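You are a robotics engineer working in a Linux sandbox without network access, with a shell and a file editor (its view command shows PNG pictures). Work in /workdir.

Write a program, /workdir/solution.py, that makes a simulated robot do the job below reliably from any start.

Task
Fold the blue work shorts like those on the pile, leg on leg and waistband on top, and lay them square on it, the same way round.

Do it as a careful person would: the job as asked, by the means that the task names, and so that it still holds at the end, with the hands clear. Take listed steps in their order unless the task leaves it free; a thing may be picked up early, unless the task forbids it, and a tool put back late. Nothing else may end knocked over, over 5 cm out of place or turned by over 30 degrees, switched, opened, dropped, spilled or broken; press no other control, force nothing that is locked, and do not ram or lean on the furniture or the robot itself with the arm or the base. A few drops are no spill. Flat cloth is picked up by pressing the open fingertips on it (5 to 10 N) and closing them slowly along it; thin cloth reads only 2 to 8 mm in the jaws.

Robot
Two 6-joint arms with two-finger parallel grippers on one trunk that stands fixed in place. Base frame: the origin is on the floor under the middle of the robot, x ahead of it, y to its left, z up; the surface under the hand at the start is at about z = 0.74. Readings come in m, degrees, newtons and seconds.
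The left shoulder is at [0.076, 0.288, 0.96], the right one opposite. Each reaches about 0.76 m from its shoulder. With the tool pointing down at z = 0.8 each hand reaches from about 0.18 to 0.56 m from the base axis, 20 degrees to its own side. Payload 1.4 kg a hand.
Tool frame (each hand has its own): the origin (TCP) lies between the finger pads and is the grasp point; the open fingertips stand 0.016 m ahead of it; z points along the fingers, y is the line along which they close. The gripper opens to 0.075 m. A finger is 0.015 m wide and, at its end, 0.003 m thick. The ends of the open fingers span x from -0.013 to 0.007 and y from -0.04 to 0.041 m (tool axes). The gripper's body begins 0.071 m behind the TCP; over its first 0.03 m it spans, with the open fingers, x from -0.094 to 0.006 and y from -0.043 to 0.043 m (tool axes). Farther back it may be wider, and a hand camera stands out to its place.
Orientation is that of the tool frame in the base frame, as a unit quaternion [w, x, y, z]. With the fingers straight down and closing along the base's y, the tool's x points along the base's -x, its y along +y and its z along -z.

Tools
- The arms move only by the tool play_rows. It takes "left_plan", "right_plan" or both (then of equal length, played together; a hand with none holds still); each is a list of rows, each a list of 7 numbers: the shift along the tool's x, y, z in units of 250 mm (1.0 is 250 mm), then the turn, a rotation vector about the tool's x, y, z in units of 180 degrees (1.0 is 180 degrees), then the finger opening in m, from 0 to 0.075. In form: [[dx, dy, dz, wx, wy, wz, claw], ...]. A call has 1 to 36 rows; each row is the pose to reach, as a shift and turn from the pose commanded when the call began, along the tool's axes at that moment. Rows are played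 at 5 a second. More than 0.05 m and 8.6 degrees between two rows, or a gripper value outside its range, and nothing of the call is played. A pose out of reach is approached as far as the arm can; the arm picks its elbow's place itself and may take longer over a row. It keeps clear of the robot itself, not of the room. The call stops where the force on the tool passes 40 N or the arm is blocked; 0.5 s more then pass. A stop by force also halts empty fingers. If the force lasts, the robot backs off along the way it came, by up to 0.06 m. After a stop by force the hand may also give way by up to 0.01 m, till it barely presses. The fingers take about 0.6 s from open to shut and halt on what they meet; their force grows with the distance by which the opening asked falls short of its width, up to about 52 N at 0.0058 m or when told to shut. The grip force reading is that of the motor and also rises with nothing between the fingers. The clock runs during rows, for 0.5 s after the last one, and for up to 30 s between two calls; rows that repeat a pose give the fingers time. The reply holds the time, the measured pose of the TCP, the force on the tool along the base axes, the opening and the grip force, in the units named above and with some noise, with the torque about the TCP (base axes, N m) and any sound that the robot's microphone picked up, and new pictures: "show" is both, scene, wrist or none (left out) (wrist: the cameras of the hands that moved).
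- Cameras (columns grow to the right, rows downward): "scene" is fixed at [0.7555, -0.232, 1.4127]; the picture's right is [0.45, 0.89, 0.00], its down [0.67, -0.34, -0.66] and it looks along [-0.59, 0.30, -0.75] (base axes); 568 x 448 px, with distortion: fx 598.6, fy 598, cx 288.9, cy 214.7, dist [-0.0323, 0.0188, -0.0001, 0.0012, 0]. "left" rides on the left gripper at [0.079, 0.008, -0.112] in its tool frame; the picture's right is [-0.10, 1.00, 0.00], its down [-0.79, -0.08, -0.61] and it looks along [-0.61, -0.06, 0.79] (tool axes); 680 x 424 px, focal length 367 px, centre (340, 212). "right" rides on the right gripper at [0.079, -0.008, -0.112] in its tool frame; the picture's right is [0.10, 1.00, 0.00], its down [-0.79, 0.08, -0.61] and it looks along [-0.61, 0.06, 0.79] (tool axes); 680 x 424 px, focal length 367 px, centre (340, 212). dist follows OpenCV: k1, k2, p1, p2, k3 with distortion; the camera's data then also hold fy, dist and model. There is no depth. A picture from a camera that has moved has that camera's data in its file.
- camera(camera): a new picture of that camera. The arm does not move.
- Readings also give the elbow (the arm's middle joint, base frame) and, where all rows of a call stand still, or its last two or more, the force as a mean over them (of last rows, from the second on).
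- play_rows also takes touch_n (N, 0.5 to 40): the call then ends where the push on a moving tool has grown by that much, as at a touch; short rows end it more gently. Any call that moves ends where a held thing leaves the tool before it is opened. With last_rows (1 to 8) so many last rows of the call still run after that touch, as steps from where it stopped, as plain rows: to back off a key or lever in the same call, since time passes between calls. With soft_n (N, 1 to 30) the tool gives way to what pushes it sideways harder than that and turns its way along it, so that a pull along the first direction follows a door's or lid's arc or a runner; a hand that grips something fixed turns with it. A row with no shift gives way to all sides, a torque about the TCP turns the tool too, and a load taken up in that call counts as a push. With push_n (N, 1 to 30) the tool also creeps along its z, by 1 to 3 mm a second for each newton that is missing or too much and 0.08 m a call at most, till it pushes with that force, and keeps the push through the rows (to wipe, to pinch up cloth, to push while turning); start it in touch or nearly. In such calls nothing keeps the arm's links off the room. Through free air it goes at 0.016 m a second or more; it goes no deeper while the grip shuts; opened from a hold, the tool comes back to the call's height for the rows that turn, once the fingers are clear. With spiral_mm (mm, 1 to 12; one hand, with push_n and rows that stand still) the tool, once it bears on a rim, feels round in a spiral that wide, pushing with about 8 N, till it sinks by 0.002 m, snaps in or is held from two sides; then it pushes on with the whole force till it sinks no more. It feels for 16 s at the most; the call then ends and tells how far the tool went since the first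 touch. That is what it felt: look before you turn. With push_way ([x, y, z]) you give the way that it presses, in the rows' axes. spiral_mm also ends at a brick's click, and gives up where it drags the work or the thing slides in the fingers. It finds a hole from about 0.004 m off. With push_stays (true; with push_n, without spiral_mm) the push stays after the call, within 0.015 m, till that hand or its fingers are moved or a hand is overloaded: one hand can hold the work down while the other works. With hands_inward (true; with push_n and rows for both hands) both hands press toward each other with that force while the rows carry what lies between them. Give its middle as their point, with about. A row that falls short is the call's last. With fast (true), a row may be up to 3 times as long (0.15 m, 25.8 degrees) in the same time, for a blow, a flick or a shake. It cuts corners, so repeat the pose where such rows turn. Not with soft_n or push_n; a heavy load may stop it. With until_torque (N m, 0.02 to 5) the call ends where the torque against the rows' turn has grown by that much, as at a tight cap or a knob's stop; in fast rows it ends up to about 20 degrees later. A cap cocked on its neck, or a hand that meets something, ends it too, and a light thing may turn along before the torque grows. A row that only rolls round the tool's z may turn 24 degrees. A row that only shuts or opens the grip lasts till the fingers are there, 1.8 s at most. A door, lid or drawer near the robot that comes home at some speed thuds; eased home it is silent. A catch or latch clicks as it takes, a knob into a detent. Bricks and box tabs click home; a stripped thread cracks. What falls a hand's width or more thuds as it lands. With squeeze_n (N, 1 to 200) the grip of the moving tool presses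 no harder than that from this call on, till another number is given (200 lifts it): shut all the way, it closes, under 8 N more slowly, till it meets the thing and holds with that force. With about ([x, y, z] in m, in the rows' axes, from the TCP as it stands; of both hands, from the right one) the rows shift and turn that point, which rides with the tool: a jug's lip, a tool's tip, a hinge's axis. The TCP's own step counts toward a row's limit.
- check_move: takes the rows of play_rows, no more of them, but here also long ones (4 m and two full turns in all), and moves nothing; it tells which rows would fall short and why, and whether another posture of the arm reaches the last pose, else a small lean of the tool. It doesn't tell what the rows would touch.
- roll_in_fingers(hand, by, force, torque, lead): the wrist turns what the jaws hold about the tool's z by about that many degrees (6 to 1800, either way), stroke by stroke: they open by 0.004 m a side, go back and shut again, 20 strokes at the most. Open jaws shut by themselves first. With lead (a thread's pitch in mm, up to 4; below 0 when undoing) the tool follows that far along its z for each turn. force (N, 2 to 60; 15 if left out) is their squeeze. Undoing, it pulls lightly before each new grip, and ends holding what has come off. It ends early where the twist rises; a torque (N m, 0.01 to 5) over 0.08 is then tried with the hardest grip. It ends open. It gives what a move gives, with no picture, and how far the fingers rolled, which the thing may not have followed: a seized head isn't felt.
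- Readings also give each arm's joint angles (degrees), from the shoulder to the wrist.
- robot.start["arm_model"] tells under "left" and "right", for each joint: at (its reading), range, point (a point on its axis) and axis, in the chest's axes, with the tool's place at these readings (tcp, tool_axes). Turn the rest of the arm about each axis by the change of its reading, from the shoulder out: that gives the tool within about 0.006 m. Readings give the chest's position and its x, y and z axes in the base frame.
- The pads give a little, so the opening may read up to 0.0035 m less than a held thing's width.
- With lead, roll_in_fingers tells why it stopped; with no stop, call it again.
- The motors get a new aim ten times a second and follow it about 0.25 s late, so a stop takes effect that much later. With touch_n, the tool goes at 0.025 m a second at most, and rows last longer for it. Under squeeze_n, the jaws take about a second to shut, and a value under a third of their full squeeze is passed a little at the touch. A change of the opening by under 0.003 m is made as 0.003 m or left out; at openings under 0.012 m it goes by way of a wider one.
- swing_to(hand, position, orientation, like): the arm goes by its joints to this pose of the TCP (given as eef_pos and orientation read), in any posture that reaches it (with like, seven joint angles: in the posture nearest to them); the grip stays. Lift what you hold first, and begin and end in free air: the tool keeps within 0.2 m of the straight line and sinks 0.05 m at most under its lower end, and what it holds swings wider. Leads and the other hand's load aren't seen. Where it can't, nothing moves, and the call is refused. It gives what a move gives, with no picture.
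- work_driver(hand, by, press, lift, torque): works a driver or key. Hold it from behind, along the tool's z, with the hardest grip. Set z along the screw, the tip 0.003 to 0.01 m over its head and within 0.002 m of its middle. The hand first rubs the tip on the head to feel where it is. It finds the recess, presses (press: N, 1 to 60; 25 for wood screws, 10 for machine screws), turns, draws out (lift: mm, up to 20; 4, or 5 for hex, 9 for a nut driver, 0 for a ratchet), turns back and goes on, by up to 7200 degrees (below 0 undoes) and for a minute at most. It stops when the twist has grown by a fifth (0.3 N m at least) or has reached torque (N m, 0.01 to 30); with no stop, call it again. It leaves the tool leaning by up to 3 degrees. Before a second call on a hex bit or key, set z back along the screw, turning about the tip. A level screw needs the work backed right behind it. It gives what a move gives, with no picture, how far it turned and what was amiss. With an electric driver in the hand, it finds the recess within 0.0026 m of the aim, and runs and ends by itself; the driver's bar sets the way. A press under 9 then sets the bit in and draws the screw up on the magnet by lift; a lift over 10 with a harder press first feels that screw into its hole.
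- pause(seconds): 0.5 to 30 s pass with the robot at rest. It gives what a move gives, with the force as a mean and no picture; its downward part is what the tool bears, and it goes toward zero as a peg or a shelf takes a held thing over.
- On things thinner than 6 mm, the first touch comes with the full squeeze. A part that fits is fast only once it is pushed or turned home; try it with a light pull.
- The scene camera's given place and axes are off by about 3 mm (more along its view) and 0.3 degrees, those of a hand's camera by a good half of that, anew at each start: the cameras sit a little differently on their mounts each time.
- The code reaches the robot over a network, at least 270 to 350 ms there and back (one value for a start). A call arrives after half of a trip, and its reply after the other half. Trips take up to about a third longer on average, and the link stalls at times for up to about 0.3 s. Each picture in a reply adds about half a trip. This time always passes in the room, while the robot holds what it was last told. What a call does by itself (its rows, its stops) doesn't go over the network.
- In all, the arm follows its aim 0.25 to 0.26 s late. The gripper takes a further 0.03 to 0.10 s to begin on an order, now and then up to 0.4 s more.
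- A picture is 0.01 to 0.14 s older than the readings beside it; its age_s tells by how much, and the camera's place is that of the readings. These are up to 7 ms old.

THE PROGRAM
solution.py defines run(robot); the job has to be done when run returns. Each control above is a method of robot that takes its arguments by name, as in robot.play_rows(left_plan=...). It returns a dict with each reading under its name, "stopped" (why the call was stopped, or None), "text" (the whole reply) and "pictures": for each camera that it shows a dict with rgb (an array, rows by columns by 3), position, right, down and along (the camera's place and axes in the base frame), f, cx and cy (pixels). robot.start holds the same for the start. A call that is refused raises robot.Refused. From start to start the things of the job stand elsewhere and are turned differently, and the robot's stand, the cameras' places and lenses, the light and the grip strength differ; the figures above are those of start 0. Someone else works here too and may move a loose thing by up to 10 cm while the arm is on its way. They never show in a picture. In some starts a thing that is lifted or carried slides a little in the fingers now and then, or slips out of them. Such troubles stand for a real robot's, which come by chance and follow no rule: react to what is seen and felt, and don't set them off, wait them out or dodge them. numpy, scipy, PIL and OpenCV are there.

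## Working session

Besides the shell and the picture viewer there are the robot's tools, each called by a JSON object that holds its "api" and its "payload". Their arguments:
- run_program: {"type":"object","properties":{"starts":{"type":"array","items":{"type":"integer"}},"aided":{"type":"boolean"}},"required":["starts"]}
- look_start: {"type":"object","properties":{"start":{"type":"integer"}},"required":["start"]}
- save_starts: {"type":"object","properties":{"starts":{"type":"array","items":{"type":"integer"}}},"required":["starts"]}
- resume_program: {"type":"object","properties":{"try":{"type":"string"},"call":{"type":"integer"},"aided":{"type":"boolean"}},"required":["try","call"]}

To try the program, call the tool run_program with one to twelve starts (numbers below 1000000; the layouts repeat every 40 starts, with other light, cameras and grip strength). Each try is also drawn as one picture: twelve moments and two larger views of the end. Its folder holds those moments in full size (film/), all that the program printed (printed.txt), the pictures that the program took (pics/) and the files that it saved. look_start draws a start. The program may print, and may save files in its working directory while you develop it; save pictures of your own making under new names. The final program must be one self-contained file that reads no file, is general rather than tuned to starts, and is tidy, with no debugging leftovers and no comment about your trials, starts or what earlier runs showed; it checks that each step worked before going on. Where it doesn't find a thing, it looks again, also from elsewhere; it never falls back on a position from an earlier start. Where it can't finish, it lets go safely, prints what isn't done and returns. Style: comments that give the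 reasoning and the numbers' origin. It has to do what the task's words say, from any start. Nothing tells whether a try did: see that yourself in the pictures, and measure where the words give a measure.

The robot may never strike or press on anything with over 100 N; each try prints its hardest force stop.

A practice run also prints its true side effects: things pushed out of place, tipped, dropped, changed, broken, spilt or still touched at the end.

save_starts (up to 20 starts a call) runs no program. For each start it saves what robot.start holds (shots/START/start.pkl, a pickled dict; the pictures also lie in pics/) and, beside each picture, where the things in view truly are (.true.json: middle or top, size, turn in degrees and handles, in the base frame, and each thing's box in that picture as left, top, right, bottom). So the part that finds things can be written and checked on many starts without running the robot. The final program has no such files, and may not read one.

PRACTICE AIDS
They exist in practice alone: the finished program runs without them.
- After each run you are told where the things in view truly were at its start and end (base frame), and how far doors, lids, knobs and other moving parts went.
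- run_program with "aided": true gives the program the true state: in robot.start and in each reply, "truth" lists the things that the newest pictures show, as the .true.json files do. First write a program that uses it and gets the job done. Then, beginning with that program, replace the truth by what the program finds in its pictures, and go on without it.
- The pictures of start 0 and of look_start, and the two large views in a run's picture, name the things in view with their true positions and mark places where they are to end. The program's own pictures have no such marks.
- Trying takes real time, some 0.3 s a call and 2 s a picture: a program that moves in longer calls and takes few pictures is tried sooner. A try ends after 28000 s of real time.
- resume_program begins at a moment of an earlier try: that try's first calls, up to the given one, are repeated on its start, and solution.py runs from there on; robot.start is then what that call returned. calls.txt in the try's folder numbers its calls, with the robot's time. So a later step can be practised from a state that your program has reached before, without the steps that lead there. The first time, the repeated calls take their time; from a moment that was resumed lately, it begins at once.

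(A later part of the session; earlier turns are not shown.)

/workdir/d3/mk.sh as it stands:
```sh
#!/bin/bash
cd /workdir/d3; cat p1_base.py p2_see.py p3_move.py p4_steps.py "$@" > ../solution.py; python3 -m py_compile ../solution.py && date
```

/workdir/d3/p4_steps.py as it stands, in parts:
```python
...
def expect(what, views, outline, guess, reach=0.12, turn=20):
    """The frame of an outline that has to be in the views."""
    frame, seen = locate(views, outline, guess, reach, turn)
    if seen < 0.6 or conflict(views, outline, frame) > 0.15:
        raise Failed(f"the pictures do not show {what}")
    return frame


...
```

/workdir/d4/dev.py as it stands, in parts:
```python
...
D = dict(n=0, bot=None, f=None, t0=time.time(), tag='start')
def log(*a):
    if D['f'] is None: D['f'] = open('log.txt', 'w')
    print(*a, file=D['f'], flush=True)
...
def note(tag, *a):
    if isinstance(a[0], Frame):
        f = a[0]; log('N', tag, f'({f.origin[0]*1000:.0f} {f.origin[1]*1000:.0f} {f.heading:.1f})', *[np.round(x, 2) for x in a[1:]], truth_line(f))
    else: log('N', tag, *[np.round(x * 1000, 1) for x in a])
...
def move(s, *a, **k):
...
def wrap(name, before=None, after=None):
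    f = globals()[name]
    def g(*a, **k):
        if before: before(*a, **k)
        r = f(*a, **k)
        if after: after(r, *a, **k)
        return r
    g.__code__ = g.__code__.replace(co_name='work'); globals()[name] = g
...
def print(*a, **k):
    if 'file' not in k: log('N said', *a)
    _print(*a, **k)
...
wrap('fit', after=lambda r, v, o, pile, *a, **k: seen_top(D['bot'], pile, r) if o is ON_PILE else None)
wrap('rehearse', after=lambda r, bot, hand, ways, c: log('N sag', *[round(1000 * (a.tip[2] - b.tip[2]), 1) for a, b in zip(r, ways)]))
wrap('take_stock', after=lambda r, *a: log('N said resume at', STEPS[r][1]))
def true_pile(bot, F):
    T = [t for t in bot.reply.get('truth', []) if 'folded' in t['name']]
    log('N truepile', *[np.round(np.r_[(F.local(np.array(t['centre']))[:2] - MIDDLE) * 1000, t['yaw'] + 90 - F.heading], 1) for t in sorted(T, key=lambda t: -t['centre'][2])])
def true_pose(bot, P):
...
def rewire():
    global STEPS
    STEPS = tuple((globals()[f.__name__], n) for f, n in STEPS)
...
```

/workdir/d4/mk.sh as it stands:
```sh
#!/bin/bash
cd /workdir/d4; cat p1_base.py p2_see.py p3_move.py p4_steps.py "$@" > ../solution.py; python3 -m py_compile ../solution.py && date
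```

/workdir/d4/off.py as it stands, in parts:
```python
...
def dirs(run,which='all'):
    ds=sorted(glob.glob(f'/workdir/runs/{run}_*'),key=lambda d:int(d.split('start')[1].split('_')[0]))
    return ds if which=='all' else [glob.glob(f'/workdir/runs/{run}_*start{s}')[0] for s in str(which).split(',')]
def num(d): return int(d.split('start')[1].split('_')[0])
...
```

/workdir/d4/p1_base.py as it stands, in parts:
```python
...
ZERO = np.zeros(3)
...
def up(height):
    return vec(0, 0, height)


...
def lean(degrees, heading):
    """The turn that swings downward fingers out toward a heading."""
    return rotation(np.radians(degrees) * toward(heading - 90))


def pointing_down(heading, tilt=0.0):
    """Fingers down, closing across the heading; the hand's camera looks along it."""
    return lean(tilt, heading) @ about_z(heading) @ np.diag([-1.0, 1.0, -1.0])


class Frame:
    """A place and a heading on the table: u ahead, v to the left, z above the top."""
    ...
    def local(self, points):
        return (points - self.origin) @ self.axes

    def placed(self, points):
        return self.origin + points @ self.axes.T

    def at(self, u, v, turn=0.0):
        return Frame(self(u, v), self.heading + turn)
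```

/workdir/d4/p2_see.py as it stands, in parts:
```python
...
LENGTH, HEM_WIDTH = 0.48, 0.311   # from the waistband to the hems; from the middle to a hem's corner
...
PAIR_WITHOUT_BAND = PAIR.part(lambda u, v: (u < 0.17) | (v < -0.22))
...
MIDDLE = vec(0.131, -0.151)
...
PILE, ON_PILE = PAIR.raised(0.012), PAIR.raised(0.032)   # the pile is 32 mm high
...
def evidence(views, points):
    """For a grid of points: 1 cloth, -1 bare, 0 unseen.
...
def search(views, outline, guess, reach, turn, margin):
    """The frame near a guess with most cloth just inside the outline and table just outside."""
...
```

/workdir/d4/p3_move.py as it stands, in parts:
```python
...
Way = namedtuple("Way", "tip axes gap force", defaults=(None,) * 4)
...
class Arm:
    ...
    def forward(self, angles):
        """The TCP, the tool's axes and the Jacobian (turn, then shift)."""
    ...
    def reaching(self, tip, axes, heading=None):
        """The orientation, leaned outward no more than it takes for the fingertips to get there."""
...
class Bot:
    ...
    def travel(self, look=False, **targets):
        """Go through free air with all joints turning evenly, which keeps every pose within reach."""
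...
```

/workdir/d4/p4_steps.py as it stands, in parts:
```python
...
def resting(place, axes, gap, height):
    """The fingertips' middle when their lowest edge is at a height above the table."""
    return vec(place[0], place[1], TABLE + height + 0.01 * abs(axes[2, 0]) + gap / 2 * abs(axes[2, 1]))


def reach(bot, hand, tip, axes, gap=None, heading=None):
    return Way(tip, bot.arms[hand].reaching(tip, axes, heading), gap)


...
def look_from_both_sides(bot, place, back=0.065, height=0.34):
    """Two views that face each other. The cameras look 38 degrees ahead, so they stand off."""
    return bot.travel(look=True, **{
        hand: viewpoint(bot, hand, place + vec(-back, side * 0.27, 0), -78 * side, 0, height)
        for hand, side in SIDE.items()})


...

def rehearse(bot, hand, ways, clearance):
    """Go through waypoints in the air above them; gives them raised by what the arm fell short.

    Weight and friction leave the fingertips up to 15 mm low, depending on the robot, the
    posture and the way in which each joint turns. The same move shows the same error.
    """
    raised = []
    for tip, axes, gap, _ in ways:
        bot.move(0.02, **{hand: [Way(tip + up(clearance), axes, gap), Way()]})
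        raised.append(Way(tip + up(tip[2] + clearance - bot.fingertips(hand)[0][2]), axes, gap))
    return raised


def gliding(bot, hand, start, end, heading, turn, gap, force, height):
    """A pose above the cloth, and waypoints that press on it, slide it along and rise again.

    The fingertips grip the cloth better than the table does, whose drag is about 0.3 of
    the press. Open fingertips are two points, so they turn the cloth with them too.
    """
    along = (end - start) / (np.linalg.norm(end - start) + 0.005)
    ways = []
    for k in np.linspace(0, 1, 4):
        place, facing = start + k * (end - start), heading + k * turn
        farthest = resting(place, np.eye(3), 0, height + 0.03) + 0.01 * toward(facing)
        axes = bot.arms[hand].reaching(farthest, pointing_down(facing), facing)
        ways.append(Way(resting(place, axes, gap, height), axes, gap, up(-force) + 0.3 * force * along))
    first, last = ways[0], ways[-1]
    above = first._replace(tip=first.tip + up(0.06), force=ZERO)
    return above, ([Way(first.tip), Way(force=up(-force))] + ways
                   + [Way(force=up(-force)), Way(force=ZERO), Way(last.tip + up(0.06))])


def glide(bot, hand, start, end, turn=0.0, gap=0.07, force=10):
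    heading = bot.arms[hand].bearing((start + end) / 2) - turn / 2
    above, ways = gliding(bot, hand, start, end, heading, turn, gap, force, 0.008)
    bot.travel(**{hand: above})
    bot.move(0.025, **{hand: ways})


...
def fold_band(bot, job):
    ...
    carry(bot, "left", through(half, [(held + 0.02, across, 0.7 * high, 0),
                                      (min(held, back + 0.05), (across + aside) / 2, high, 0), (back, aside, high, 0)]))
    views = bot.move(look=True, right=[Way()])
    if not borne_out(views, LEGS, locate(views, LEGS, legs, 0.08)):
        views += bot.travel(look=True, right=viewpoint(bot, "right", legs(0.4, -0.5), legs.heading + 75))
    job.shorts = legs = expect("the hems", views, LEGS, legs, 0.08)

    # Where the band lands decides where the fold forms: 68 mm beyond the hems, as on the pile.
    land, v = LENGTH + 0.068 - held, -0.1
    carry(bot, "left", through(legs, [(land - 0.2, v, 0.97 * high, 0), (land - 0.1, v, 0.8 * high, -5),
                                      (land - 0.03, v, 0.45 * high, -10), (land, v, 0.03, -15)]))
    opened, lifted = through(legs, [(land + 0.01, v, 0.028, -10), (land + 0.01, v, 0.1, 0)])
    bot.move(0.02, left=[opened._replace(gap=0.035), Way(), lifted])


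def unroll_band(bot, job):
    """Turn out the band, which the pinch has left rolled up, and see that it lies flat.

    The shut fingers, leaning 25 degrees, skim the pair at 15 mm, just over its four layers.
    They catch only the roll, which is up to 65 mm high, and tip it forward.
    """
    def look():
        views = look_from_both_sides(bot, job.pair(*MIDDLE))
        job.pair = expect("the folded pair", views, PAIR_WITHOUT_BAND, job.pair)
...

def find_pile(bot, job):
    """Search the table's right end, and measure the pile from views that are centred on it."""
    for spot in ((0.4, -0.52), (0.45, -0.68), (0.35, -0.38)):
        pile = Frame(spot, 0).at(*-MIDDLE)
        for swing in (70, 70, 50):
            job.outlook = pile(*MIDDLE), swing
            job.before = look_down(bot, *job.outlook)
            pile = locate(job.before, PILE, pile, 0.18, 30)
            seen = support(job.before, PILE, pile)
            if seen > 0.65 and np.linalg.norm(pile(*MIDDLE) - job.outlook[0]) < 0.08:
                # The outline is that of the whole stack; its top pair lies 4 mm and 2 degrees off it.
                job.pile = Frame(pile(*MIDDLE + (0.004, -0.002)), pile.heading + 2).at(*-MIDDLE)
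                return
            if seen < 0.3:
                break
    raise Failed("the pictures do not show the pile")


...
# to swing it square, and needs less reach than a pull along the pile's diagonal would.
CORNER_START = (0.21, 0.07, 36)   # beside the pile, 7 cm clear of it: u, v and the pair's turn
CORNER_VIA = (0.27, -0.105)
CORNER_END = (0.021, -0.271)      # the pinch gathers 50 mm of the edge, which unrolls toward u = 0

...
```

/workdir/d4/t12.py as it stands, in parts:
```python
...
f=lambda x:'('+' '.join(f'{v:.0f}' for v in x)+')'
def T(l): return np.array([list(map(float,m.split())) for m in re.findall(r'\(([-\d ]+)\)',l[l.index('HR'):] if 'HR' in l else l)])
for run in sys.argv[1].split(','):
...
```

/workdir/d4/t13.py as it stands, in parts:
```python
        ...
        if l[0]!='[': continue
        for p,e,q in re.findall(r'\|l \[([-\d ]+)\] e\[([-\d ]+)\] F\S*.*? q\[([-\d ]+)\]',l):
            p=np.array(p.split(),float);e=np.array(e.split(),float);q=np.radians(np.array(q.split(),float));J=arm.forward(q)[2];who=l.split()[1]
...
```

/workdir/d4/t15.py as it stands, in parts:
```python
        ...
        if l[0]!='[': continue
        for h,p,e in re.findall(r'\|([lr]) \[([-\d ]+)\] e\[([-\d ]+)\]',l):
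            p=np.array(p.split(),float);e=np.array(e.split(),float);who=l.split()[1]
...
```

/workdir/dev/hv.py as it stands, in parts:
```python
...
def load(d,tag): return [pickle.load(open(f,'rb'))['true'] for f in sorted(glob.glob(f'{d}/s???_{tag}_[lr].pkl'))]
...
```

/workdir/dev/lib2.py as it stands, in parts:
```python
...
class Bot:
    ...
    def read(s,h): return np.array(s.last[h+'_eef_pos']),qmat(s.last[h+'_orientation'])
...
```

View /workdir/pics/m.jpg

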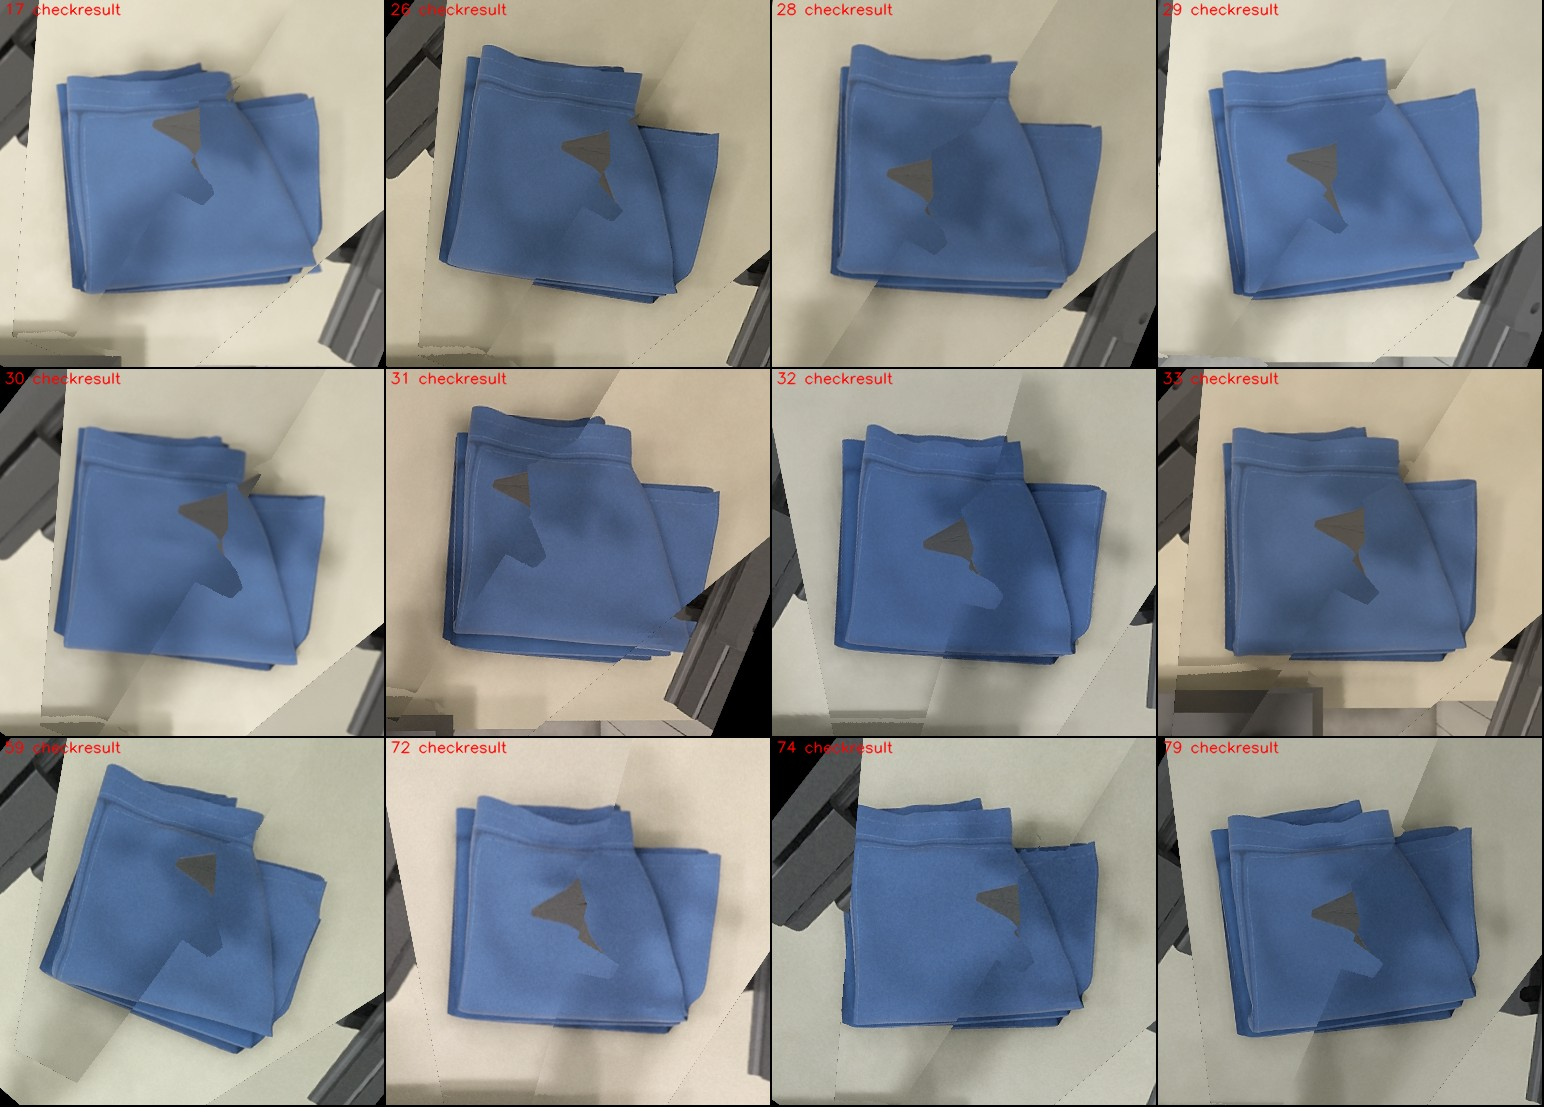

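```bash
cd /workdir/d4; for s in 59 30 72 79 26 31; do echo == $s; grep -E "\] unroll_band(/rehearse)? \|l" /workdir/runs/020_start$s/log.txt | head -7 | sed 's/.*unroll_band//' | cut -c1-100; done; python3 - <<'EOF'
import pickle,glob,numpy as np
np.set_printoptions(precision=1,suppress=True,linewidth=200)
for run,ss in (('020',(59,30,72,79,26,31,74,17)),('019',(59,72,79,74))):
  for s in ss:
    p=pickle.load(open(sorted(glob.glob(f'/workdir/runs/{run}_start{s}/s???_unrollband_l.pkl'))[0],'rb'));x=p['x']['left'];print(run,s,np.degrees(x[:9]),x[9:]*1000)
EOF
```

```text
== 59
 |l [416 91 869] e[-1 2 -1] F[ 2 -2 0] g0.0 q[ 42 24 101 37 108 -42]
/rehearse |l [427 89 824] e[ 0 -1 3] F[-1 1 1] g0.0 q[ 41 30 104 28 108 -43]
/rehearse |l [523 99 822] e[-3 -1 2] F[-1 0 0] g0.0 q[ 32 44 81 34 105 -52]
/rehearse |l [635 110 827] e[-1 -1 3] F[-4 1 0] g0.0 q[ 26 64 47 42 106 -59]
 |l [419 88 866] e[ 2 -1 -4] F[ 2 -2 0] g0.0 q[ 42 25 101 36 108 -42]
 |l [634 112 816] e[-1 1 -5] F[-4 2 -1] g0.0 q[ 26 65 46 42 105 -59]
== 30
 |l [403 92 870] e[-2 0 0] F[ 2 -1 -1] g0.0 q[ 43 20 107 34 107 -49]
/rehearse |l [415 91 824] e[ 0 -2 3] F[1 0 1] g0.0 q[ 42 26 110 24 107 -50]
/rehearse |l [516 93 822] e[1 0 2] F[-2 1 -1] g0.0 q[ 34 42 86 30 104 -58]
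/rehearse |l [624 93 825] e[-1 0 1] F[-3 2 0] g0.0 q[ 28 64 46 45 103 -65]
 |l [405 90 870] e[ 0 -3 0] F[ 2 -2 0] g0.0 q[ 43 20 108 33 107 -49]
 |l [624 95 817] e[-1 2 -6] F[-5 2 0] g0.0 q[ 27 64 46 45 103 -65]
 |l [426 127 867] e[ 0 1 -3] F[ 3 -2 0] g0.0 q[ 36 19 110 31 104 -57]
== 72
 |l [412 97 867] e[-1 3 -3] F[0 1 0] g0.0 q[ 42 21 107 34 106 -54]
/rehearse |l [423 93 826] e[0 0 5] F[0 0 1] g0.0 q[ 41 27 110 25 106 -55]
/rehearse |l [522 94 822] e[-1 2 2] F[-2 1 0] g0.0 q[ 33 42 85 32 104 -63]
/rehearse |l [636 89 833] e[ 3 -2 9] F[ 5 -3 0] g0.0 q[ 27 67 38 50 102 -68]
 |l [417 96 871] e[4 2 1] F[ 3 -1 -1] g0.0 q[ 41 21 106 34 106 -54]
 |l [630 90 808] e[-3 -1 -7] F[-2 2 -1] g0.0 q[ 28 68 41 48 102 -68]
== 79
 |l [406 100 869] e[-1 -1 -1] F[1 0 1] g0.0 q[ 41 20 109 35 105 -54]
/rehearse |l [415 99 822] e[-1 -1 1] F[0 0 0] g0.0 q[ 40 26 113 24 105 -55]
/rehearse |l [516 98 822] e[0 1 2] F[-2 1 0] g0.0 q[ 32 41 88 32 103 -63]
/rehearse |l [627 92 827] e[ 1 -2 3] F[-2 0 0] g0.0 q[ 26 64 46 47 101 -68]
 |l [413 102 869] e[ 7 2 -1] F[ 3 -2 0] g0.0 q[ 40 20 109 33 105 -55]
 |l [627 94 817] e[ 1 1 -4] F[ 6 -3 0] g0.0 q[ 26 65 47 46 101 -69]
== 26
 |l [410 97 868] e[ 1 1 -2] F[ 3 -2 1] g0.0 q[ 43 20 108 32 110 -50]
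/rehearse |l [420 94 824] e[ 1 -2 3] F[-1 0 0] g0.0 q[ 42 26 111 22 110 -50]
/rehearse |l [519 93 822] e[0 0 2] F[-2 0 0] g0.0 q[ 34 41 86 29 107 -58]
/rehearse |l [630 91 826] e[ 1 -1 2] F[-6 4 -1] g0.0 q[ 28 65 43 45 106 -64]
 |l [411 95 868] e[ 2 0 -2] F[ 2 -3 0] g0.0 q[ 43 20 108 32 110 -49]
 |l [627 92 817] e[-1 0 -5] F[-3 2 -1] g0.0 q[ 28 66 43 46 106 -64]
== 31
 |l [409 101 868] e[ 0 1 -2] F[1 1 1] g0.0 q[ 41 20 107 33 106 -48]
/rehearse |l [419 100 824] e[ 0 -1 3] F[-3 2 1] g0.0 q[ 41 26 110 23 106 -48]
/rehearse |l [519 105 822] e[-1 1 2] F[-2 2 0] g0.0 q[ 32 41 86 30 103 -57]
/rehearse |l [630 107 827] e[ 1 -1 3] F[-4 1 -1] g0.0 q[ 26 63 45 44 102 -63]
 |l [412 98 868] e[ 2 -2 -2] F[ 3 -2 0] g0.0 q[ 41 21 106 33 106 -47]
 |l [629 108 814] e[-1 0 -7] F[-1 0 0] g0.0 q[ 26 64 45 44 102 -63]
020 59 [ 0.4 -0.   0.   0.2  0.2 -2.6  0.1 -0.2  0. ] [ 0.   0.9 -0.9]
020 30 [-0.1 -0.2  0.1  0.  -0.4 -0.5  0.  -0.3 -0. ] [-2.   0.5 -1.3]
020 72 [-0.2  0.1 -0.3 -1.2 -0.4  2.3 -0.  -0.3 -0. ] [-0.   2.1 -1.3]
020 79 [ 0.7 -0.5  0.1 -1.8  0.5  1.5  0.  -0.1 -0. ] [ 2.3  1.1 -0.9]
020 26 [-1.   0.2 -0.2  0.9 -3.7 -2.4  0.  -0.1 -0. ] [ 1.1  1.2 -2. ]
020 31 [ 0.2  0.5  0.4  0.8  0.6 -1.5 -0.1 -0.1 -0. ] [-1.9  0.7 -0.6]
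020 74 [ 0.6  0.   0.1  0.6  1.3  1.6  0.1 -0.3  0. ] [-1.6 -0.8 -1.5]
020 17 [ 0.5 -0.1  0.4  0.5  1.   1.7 -0.1 -0.1 -0. ] [ 0.3  0.6 -0.7]
019 59 [ 0.5 -0.   0.   0.2  0.2 -2.5  0.1 -0.2  0. ] [ 0.1  0.9 -0.9]
019 72 [-0.2  0.1 -0.3 -1.2 -0.4  2.3 -0.  -0.3 -0. ] [ 0.1  2.3 -1.2]
019 79 [ 0.8 -0.5  0.1 -1.8  0.5  1.5  0.  -0.1 -0. ] [ 2.3  1.1 -0.8]
019 74 [ 0.6  0.   0.1  0.6  1.3  1.6  0.1 -0.3  0. ] [-1.8 -0.9 -1.6]
```

```bash
cd /workdir/runs/020_start72; ls film | tail -5; python3 - <<'EOF'
import cv2,glob,numpy as np,pickle
ims=[]
for s in (28,72,32,33):
    fs=sorted(glob.glob(f'/workdir/runs/020_start{s}/s???_unrollband_r.pkl'))
    p=pickle.load(open(fs[-1],'rb'));im=p['rgb'][:,:,::-1];m=(im[...,0].astype(int)-im[...,2]>40);ys,xs=np.nonzero(m);cx,cy=int(np.median(xs)),int(np.median(ys))
    x0,y0=np.clip(cx-190,0,680-380),np.clip(cy-130,0,424-260);ims.append(cv2.resize(im[y0:y0+260,x0:x0+380],None,fx=2,fy=2))
cv2.imwrite('/workdir/pics/m.jpg',np.vstack([np.hstack(ims[:2]),np.hstack(ims[2:])]))
EOF
```

```text
07_117s.png
08_131s.png
09_160s.png
10_187s.png
11_218s.png
```

View /workdir/pics/m.jpg

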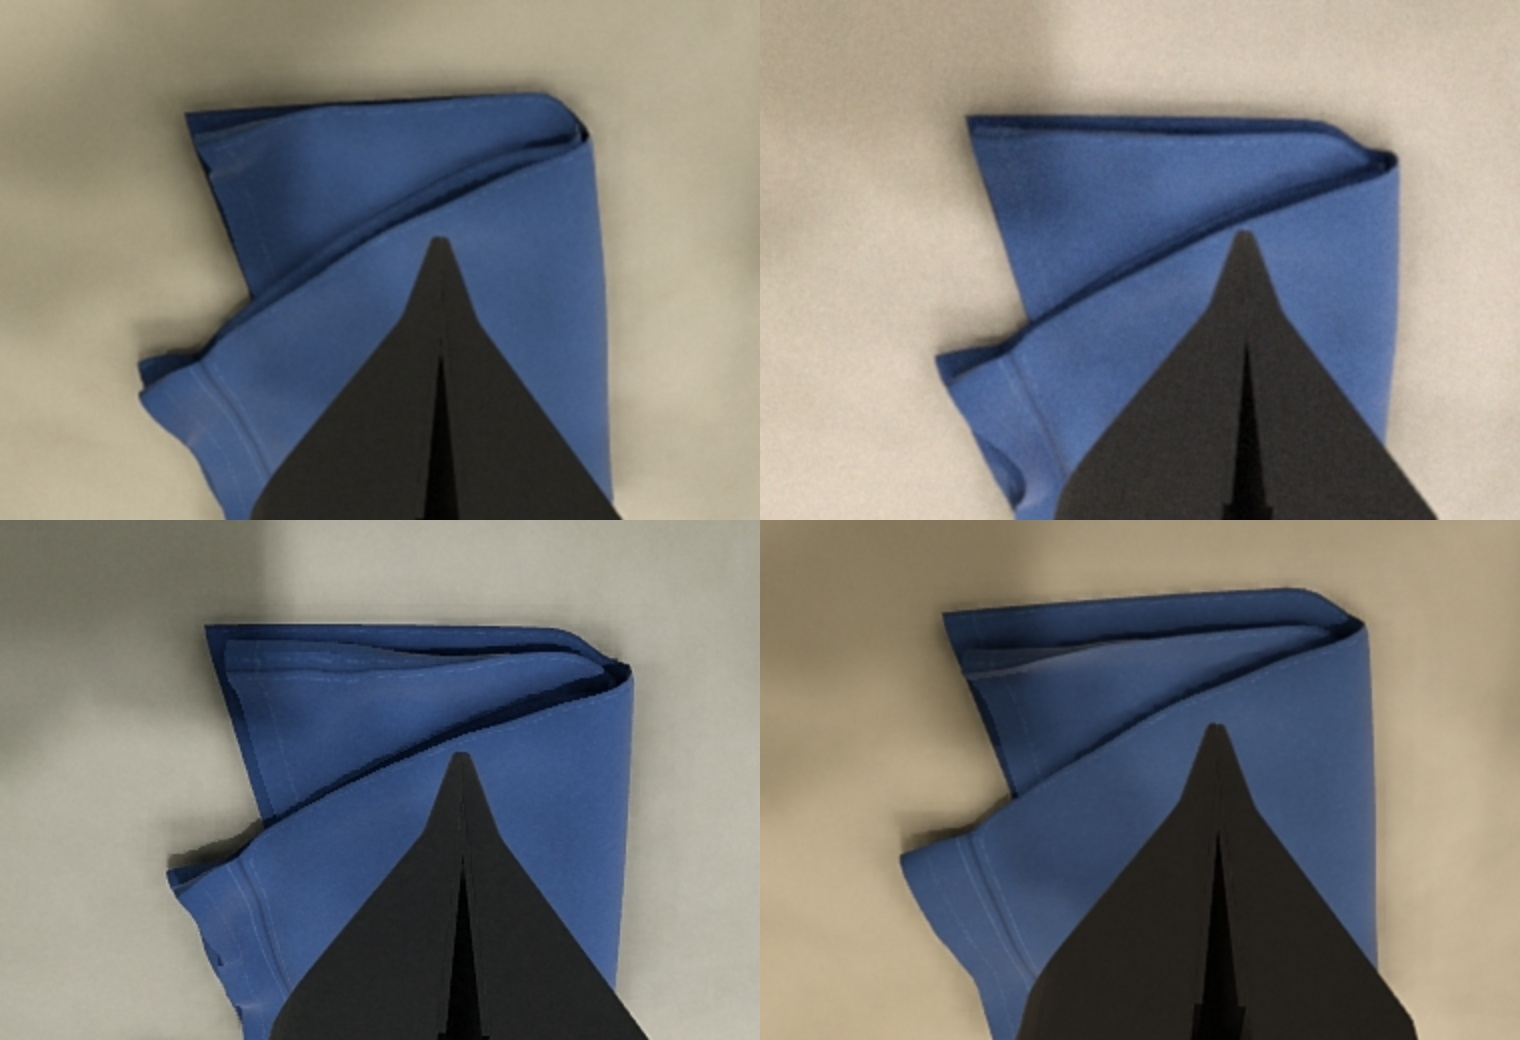

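```bash
cd /workdir/d4; cat > t18.py <<'EOF'
from off import *
import re
def T(l): return np.array([list(map(float,m.split())) for m in re.findall(r'\(([-\d ]+)\)',l[l.index('HR'):] if 'HR' in l else l)])
M=np.array([(0,0),(0,-279),(194,-302),(262,0)])
def pose(c):
    C=np.array([c[np.argmin(np.linalg.norm(c-m,axis=1))] for m in M]);a,b=M-M.mean(0),C-C.mean(0);return C,np.degrees(np.arctan2((a[:,0]*b[:,1]-a[:,1]*b[:,0]).sum(),(a*b).sum()))
for run in sys.argv[1].split(','):
  for d in dirs(run):
    L=open(d+'/log.txt').read().split('\n');G=lambda t:[l for l in L if l.startswith('N '+t+' ')];g=lambda t:(G(t) or [''])[-1]
    if 'HR' not in g('end') or len(G('start'))!=1: continue
    if g('variant')[10:11]=='g': continue
    p=np.array(g('truepile').split('[')[1].split(']')[0].split(),float);Q=Frame(MIDDLE+p[:2]/1000,p[2]).at(*-MIDDLE)
    loc=lambda c:Q.local(np.c_[c[:,:2]/1000,c[:,2]*0])[:,:2]*1000
    C,h=pose(loc(T(g('c1'))));st=g('start');s0=np.array(st.split('[')[1].split(']')[0].split(),float);h0=float(st.split(']')[1].split()[0]);C0,dh=pose(T(st)[:,:2])
    pl=[l for l in L if l.startswith('N PILE.')][-1].split('(')[1].split(')')[0].split()
    i=[k for k,l in enumerate(L) if l.startswith('N start')][0];mv=[l for l in L[i:] if l.startswith('[') and 'carry' in l]
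    e=[re.search(r' e\[([-\d ]+)\]',l).group(1) for l in mv];q=re.search(r' q\[([-\d ]+)\]',mv[1]).group(1)
    print(run,num(d),g('variant')[10:11],f'h {h:5.1f} | est {h+p[2]:5.1f} pileerr {p} | start {s0} {h0} true{dh:+.1f} | pile {" ".join(pl)} gap{g("gap")[5:]} e',*['['+x+']' for x in e[1:]],'q',q)
EOF
python3 t18.py 019,020
```

```text
019 65 e h  -1.5 | est  -1.3 pileerr [ 3.5 -0.5  0.2] | start [220.  78.] 36.2 true-0.3 | pile 390 -318 -24.2 gap 7.0 e [-2 11 -2] [ 4 8 -3] [13 4 3] q -32 66 41 53 67 41
019 68 f h  -1.1 | est  -0.8 pileerr [ 2.1 -5.6  0.3] | start [215.  68.] 33.8 true-0.4 | pile 308 -409 -3.3 gap 7.8 e [-3 6 -4] [ 5 8 -5] [10 10 1] q -33 65 44 50 62 23
019 69 e h  -2.2 | est  -1.4 pileerr [5.9 1.9 0.8] | start [206.  70.] 32.2 true-0.4 | pile 261 -415 6.2 gap 7.1 e [-5 7 -2] [ 1 10 -4] [ 8 11 4] q -32 65 41 66 61 14
019 70 e h  -0.5 | est  -0.2 pileerr [5.5 4.  0.3] | start [209.  69.] 33.3 true-0.9 | pile 283 -324 -8.3 gap 7.7 e [-6 8 -5] [ 1 8 -4] [8 9 1] q -30 49 72 43 66 34
019 72 e h   2.5 | est   2.9 pileerr [ 5.8 -2.7  0.4] | start [197.  74.] 28.7 true+0.9 | pile 272 -233 -3.4 gap 7.7 e [-4 5 -9] [ 3 6 -6] [5 6 0] q -16 40 92 28 72 42
020 17  h   1.2 | est   1.4 pileerr [13.8  4.3  0.2] | start [204.  68.] 35.1 true-0.1 | pile 223 -380 3.8 gap 6.8 e [-8 7 -4] [ 1 8 -5] [ 7 11 1] q -31 48 72 48 63 16
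020 26  h  -1.2 | est  -1.2 pileerr [8.7 5.8 0. ] | start [209.  70.] 36.0 true-0.2 | pile 282 -326 -9.0 gap 7.5 e [-6 8 -3] [ 1 8 -4] [11 9 4] q -30 50 70 44 65 32
020 28  h  -3.3 | est  -2.8 pileerr [ 4.3 -3.6  0.5] | start [215.  71.] 36.4 true+0.4 | pile 306 -410 -3.5 gap 6.2 e [-4 8 -4] [ 2 9 -4] [12 11 5] q -34 64 45 52 61 19
020 29  h  -1.8 | est  -1.4 pileerr [6.4 1.3 0.4] | start [203.  68.] 34.8 true-0.6 | pile 259 -416 6.6 gap 7.4 e [-4 6 -1] [ 5 11 -2] [10 12 7] q -31 65 41 67 61 11
020 30  h   1.5 | est   2.0 pileerr [5.8 2.3 0.5] | start [208.  67.] 35.3 true-0.1 | pile 284 -321 -8.5 gap 8.5 e [-7 6 -3] [ 2 7 -4] [5 8 1] q -29 49 72 44 66 33
020 31  h  -2.0 | est  -2.8 pileerr [ 2.5 -4.  -0.8] | start [207.  72.] 36.4 true+0.0 | pile 239 -423 -4.2 gap 7.6 e [-4 8 -2] [ 3 9 -3] [ 9 10 4] q -40 60 50 61 61 13
020 32  h  -2.5 | est  -2.1 pileerr [ 5.3 -3.1  0.4] | start [197.  73.] 33.2 true-0.1 | pile 272 -233 -3.4 gap 7.2 e [-8 6 -4] [ 1 5 -3] [7 7 2] q -16 40 90 32 70 38
020 33  h  -0.7 | est  -0.8 pileerr [ 5.4 -0.1 -0.1] | start [201.  73.] 34.5 true-0.4 | pile 195 -317 0.1 gap 7.4 e [-8 6 -2] [ 1 8 -2] [ 6 10 3] q -29 35 96 36 63 23
020 59  h   4.8 | est   5.4 pileerr [10.1  8.8  0.6] | start [214.  73.] 38.4 true+0.8 | pile 384 -433 -21.6 gap 6.2 e [-2 11 -6] [ 6 8 -4] [12 6 2] q -40 67 45 31 61 30
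020 72  h  -1.1 | est  -0.8 pileerr [ 5.8 -2.   0.3] | start [199.  71.] 32.6 true+0.7 | pile 271 -234 -3.3 gap 6.2 e [-9 6 -4] [ 1 6 -2] [6 7 3] q -16 40 90 31 70 39
020 74  h  -0.6 | est   0.0 pileerr [16.6  7.   0.6] | start [203.  71.] 34.9 true+0.0 | pile 270 -314 1.4 gap 7.8 e [-5 7 -4] [ 1 9 -5] [7 8 1] q -23 49 71 42 64 26
020 79  h   0.1 | est   1.6 pileerr [14.9  5.5  1.5] | start [196.  70.] 33.0 true+1.8 | pile 269 -293 6.5 gap 7.0 e [-10 5 -3] [-1 8 -5] [ 6 10 2] q -18 47 76 41 63 24
```

```bash
cd /workdir/d4; python3 - <<'EOF'
s=open('p4_steps.py').read()
a=s.index('def rehearse');b=s.index('def gliding')
s=s[:a]+s[b:]
a=s.index('def unroll_band');b=s.index('def find_pile')
s=s[:a]+'''STROKE = ((0.06, 0.1), (0.07, 0.017), (0.17, 0.016), (0.28, 0.022), (0.28, 0.09))


def unroll_band(bot, job):
    """Turn out the band, which the pinch has left rolled up, and see that it lies flat.

    The shut fingers, leaning 25 degrees, skim the pair at 16 mm, just over its four layers.
    They catch only the roll and tip it forward. If they drag the whole pair along instead,
    it is slid back, and the next stroke runs 5 mm higher.
    """
    def look():
        views = look_from_both_sides(bot, job.pair(*MIDDLE))
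        job.pair = expect("the folded pair", views, PAIR_WITHOUT_BAND, job.pair, 0.18, 30)
        return views

    lip = np.array([[(0.232, v, 0.015) for v in np.arange(-0.16, -0.025, 0.005)]])  # along a flat band's middle
    look()
    home, spare = job.pair, 0.0
    for across in (-0.1, -0.06, -0.14):
        pair = job.pair
        axes = lean(25, pair.heading) @ pointing_down(pair.heading - 90)
        ways = [reach(bot, "left", pair(u, across, z + spare), axes, 0.0, pair.heading) for u, z in STROKE]
        bot.travel(left=ways[0])
        bot.move(0.02, left=ways[1:])
        flat = np.mean(evidence(look(), job.pair.placed(lip)) < 0) < 0.1
        if np.linalg.norm(job.pair.origin - home.origin) > 0.04:
            start, turn = job.pair(0.06, -0.15), home.heading - job.pair.heading
            job.pair, spare = home, spare + 0.005
            glide(bot, "left", start, home(0.06, -0.15), turn)
            look()
        if flat:
            return
    job.undone.append("getting the waistband quite flat")


'''+s[b:]
s=s.replace("land, v = LENGTH + 0.068 - held, -0.1","land, v = LENGTH + 0.068 - held, -0.09")
s=s.replace("CORNER_START = (0.21, 0.07, 36)","CORNER_START = (0.21, 0.07, 37)").replace("CORNER_VIA = (0.27, -0.105)","CORNER_VIA = (0.265, -0.1)").replace("CORNER_END = (0.021, -0.271)","CORNER_END = (0.016, -0.268)")
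open('p4_steps.py','w').write(s)
s=open('dev.py').read()
s='\n'.join(l for l in s.split('\n') if not l.startswith("wrap('rehearse'"))
open('dev.py','w').write(s)
EOF
cat > x4.py <<'EOF'
def pat(r, bot, job):
    pair = job.pair
    note('pat0', pair)
    if D['V'][1] == 'p':
        axes = bot.arms['left'].reaching(pair(0.245, -0.13, 0.08), pointing_down(pair.heading), pair.heading)
        ways = [Way(resting(pair(0.24, -0.13), axes, 0.075, z), axes, 0.075) for z in (0.08, 0.008)]
        bot.travel(left=ways[0])
        bot.move(0.02, left=[ways[1], Way(force=up(-3)), Way(), Way(force=ZERO), ways[0]])
    else:
        axes = lean(20, pair.heading) @ pointing_down(pair.heading - 90)
        ways = [reach(bot, "left", pair(u, v, z), axes, 0.0, pair.heading) for u, v, z in ((0.2, -0.14, 0.08), (0.2, -0.14, 0.018), (0.29, -0.16, 0.012), (0.29, -0.16, 0.08))]
        bot.travel(left=ways[0]); bot.move(0.02, left=ways[1:])
    views = look_from_both_sides(bot, job.pair(*MIDDLE))
    job.pair = expect("the folded pair", views, PAIR_WITHOUT_BAND, job.pair)
    note('pat1', job.pair)
wrap('unroll_band', after=pat); rewire()
_run = run
def run(robot):
    global STROKE
    k = int(robot.start['pictures']['scene']['position'][0] * 1e4); V = D['V'] = 'AB'[k % 2] + 'ps'[k // 2 % 2]; log('N variant', V)
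    if V[0] == 'B': STROKE = ((0.06, 0.1), (0.07, 0.021), (0.17, 0.021), (0.28, 0.024), (0.28, 0.09))
    _run(robot)
EOF
./mk.sh dev.py x4.py
```

```text
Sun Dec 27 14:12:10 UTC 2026
```

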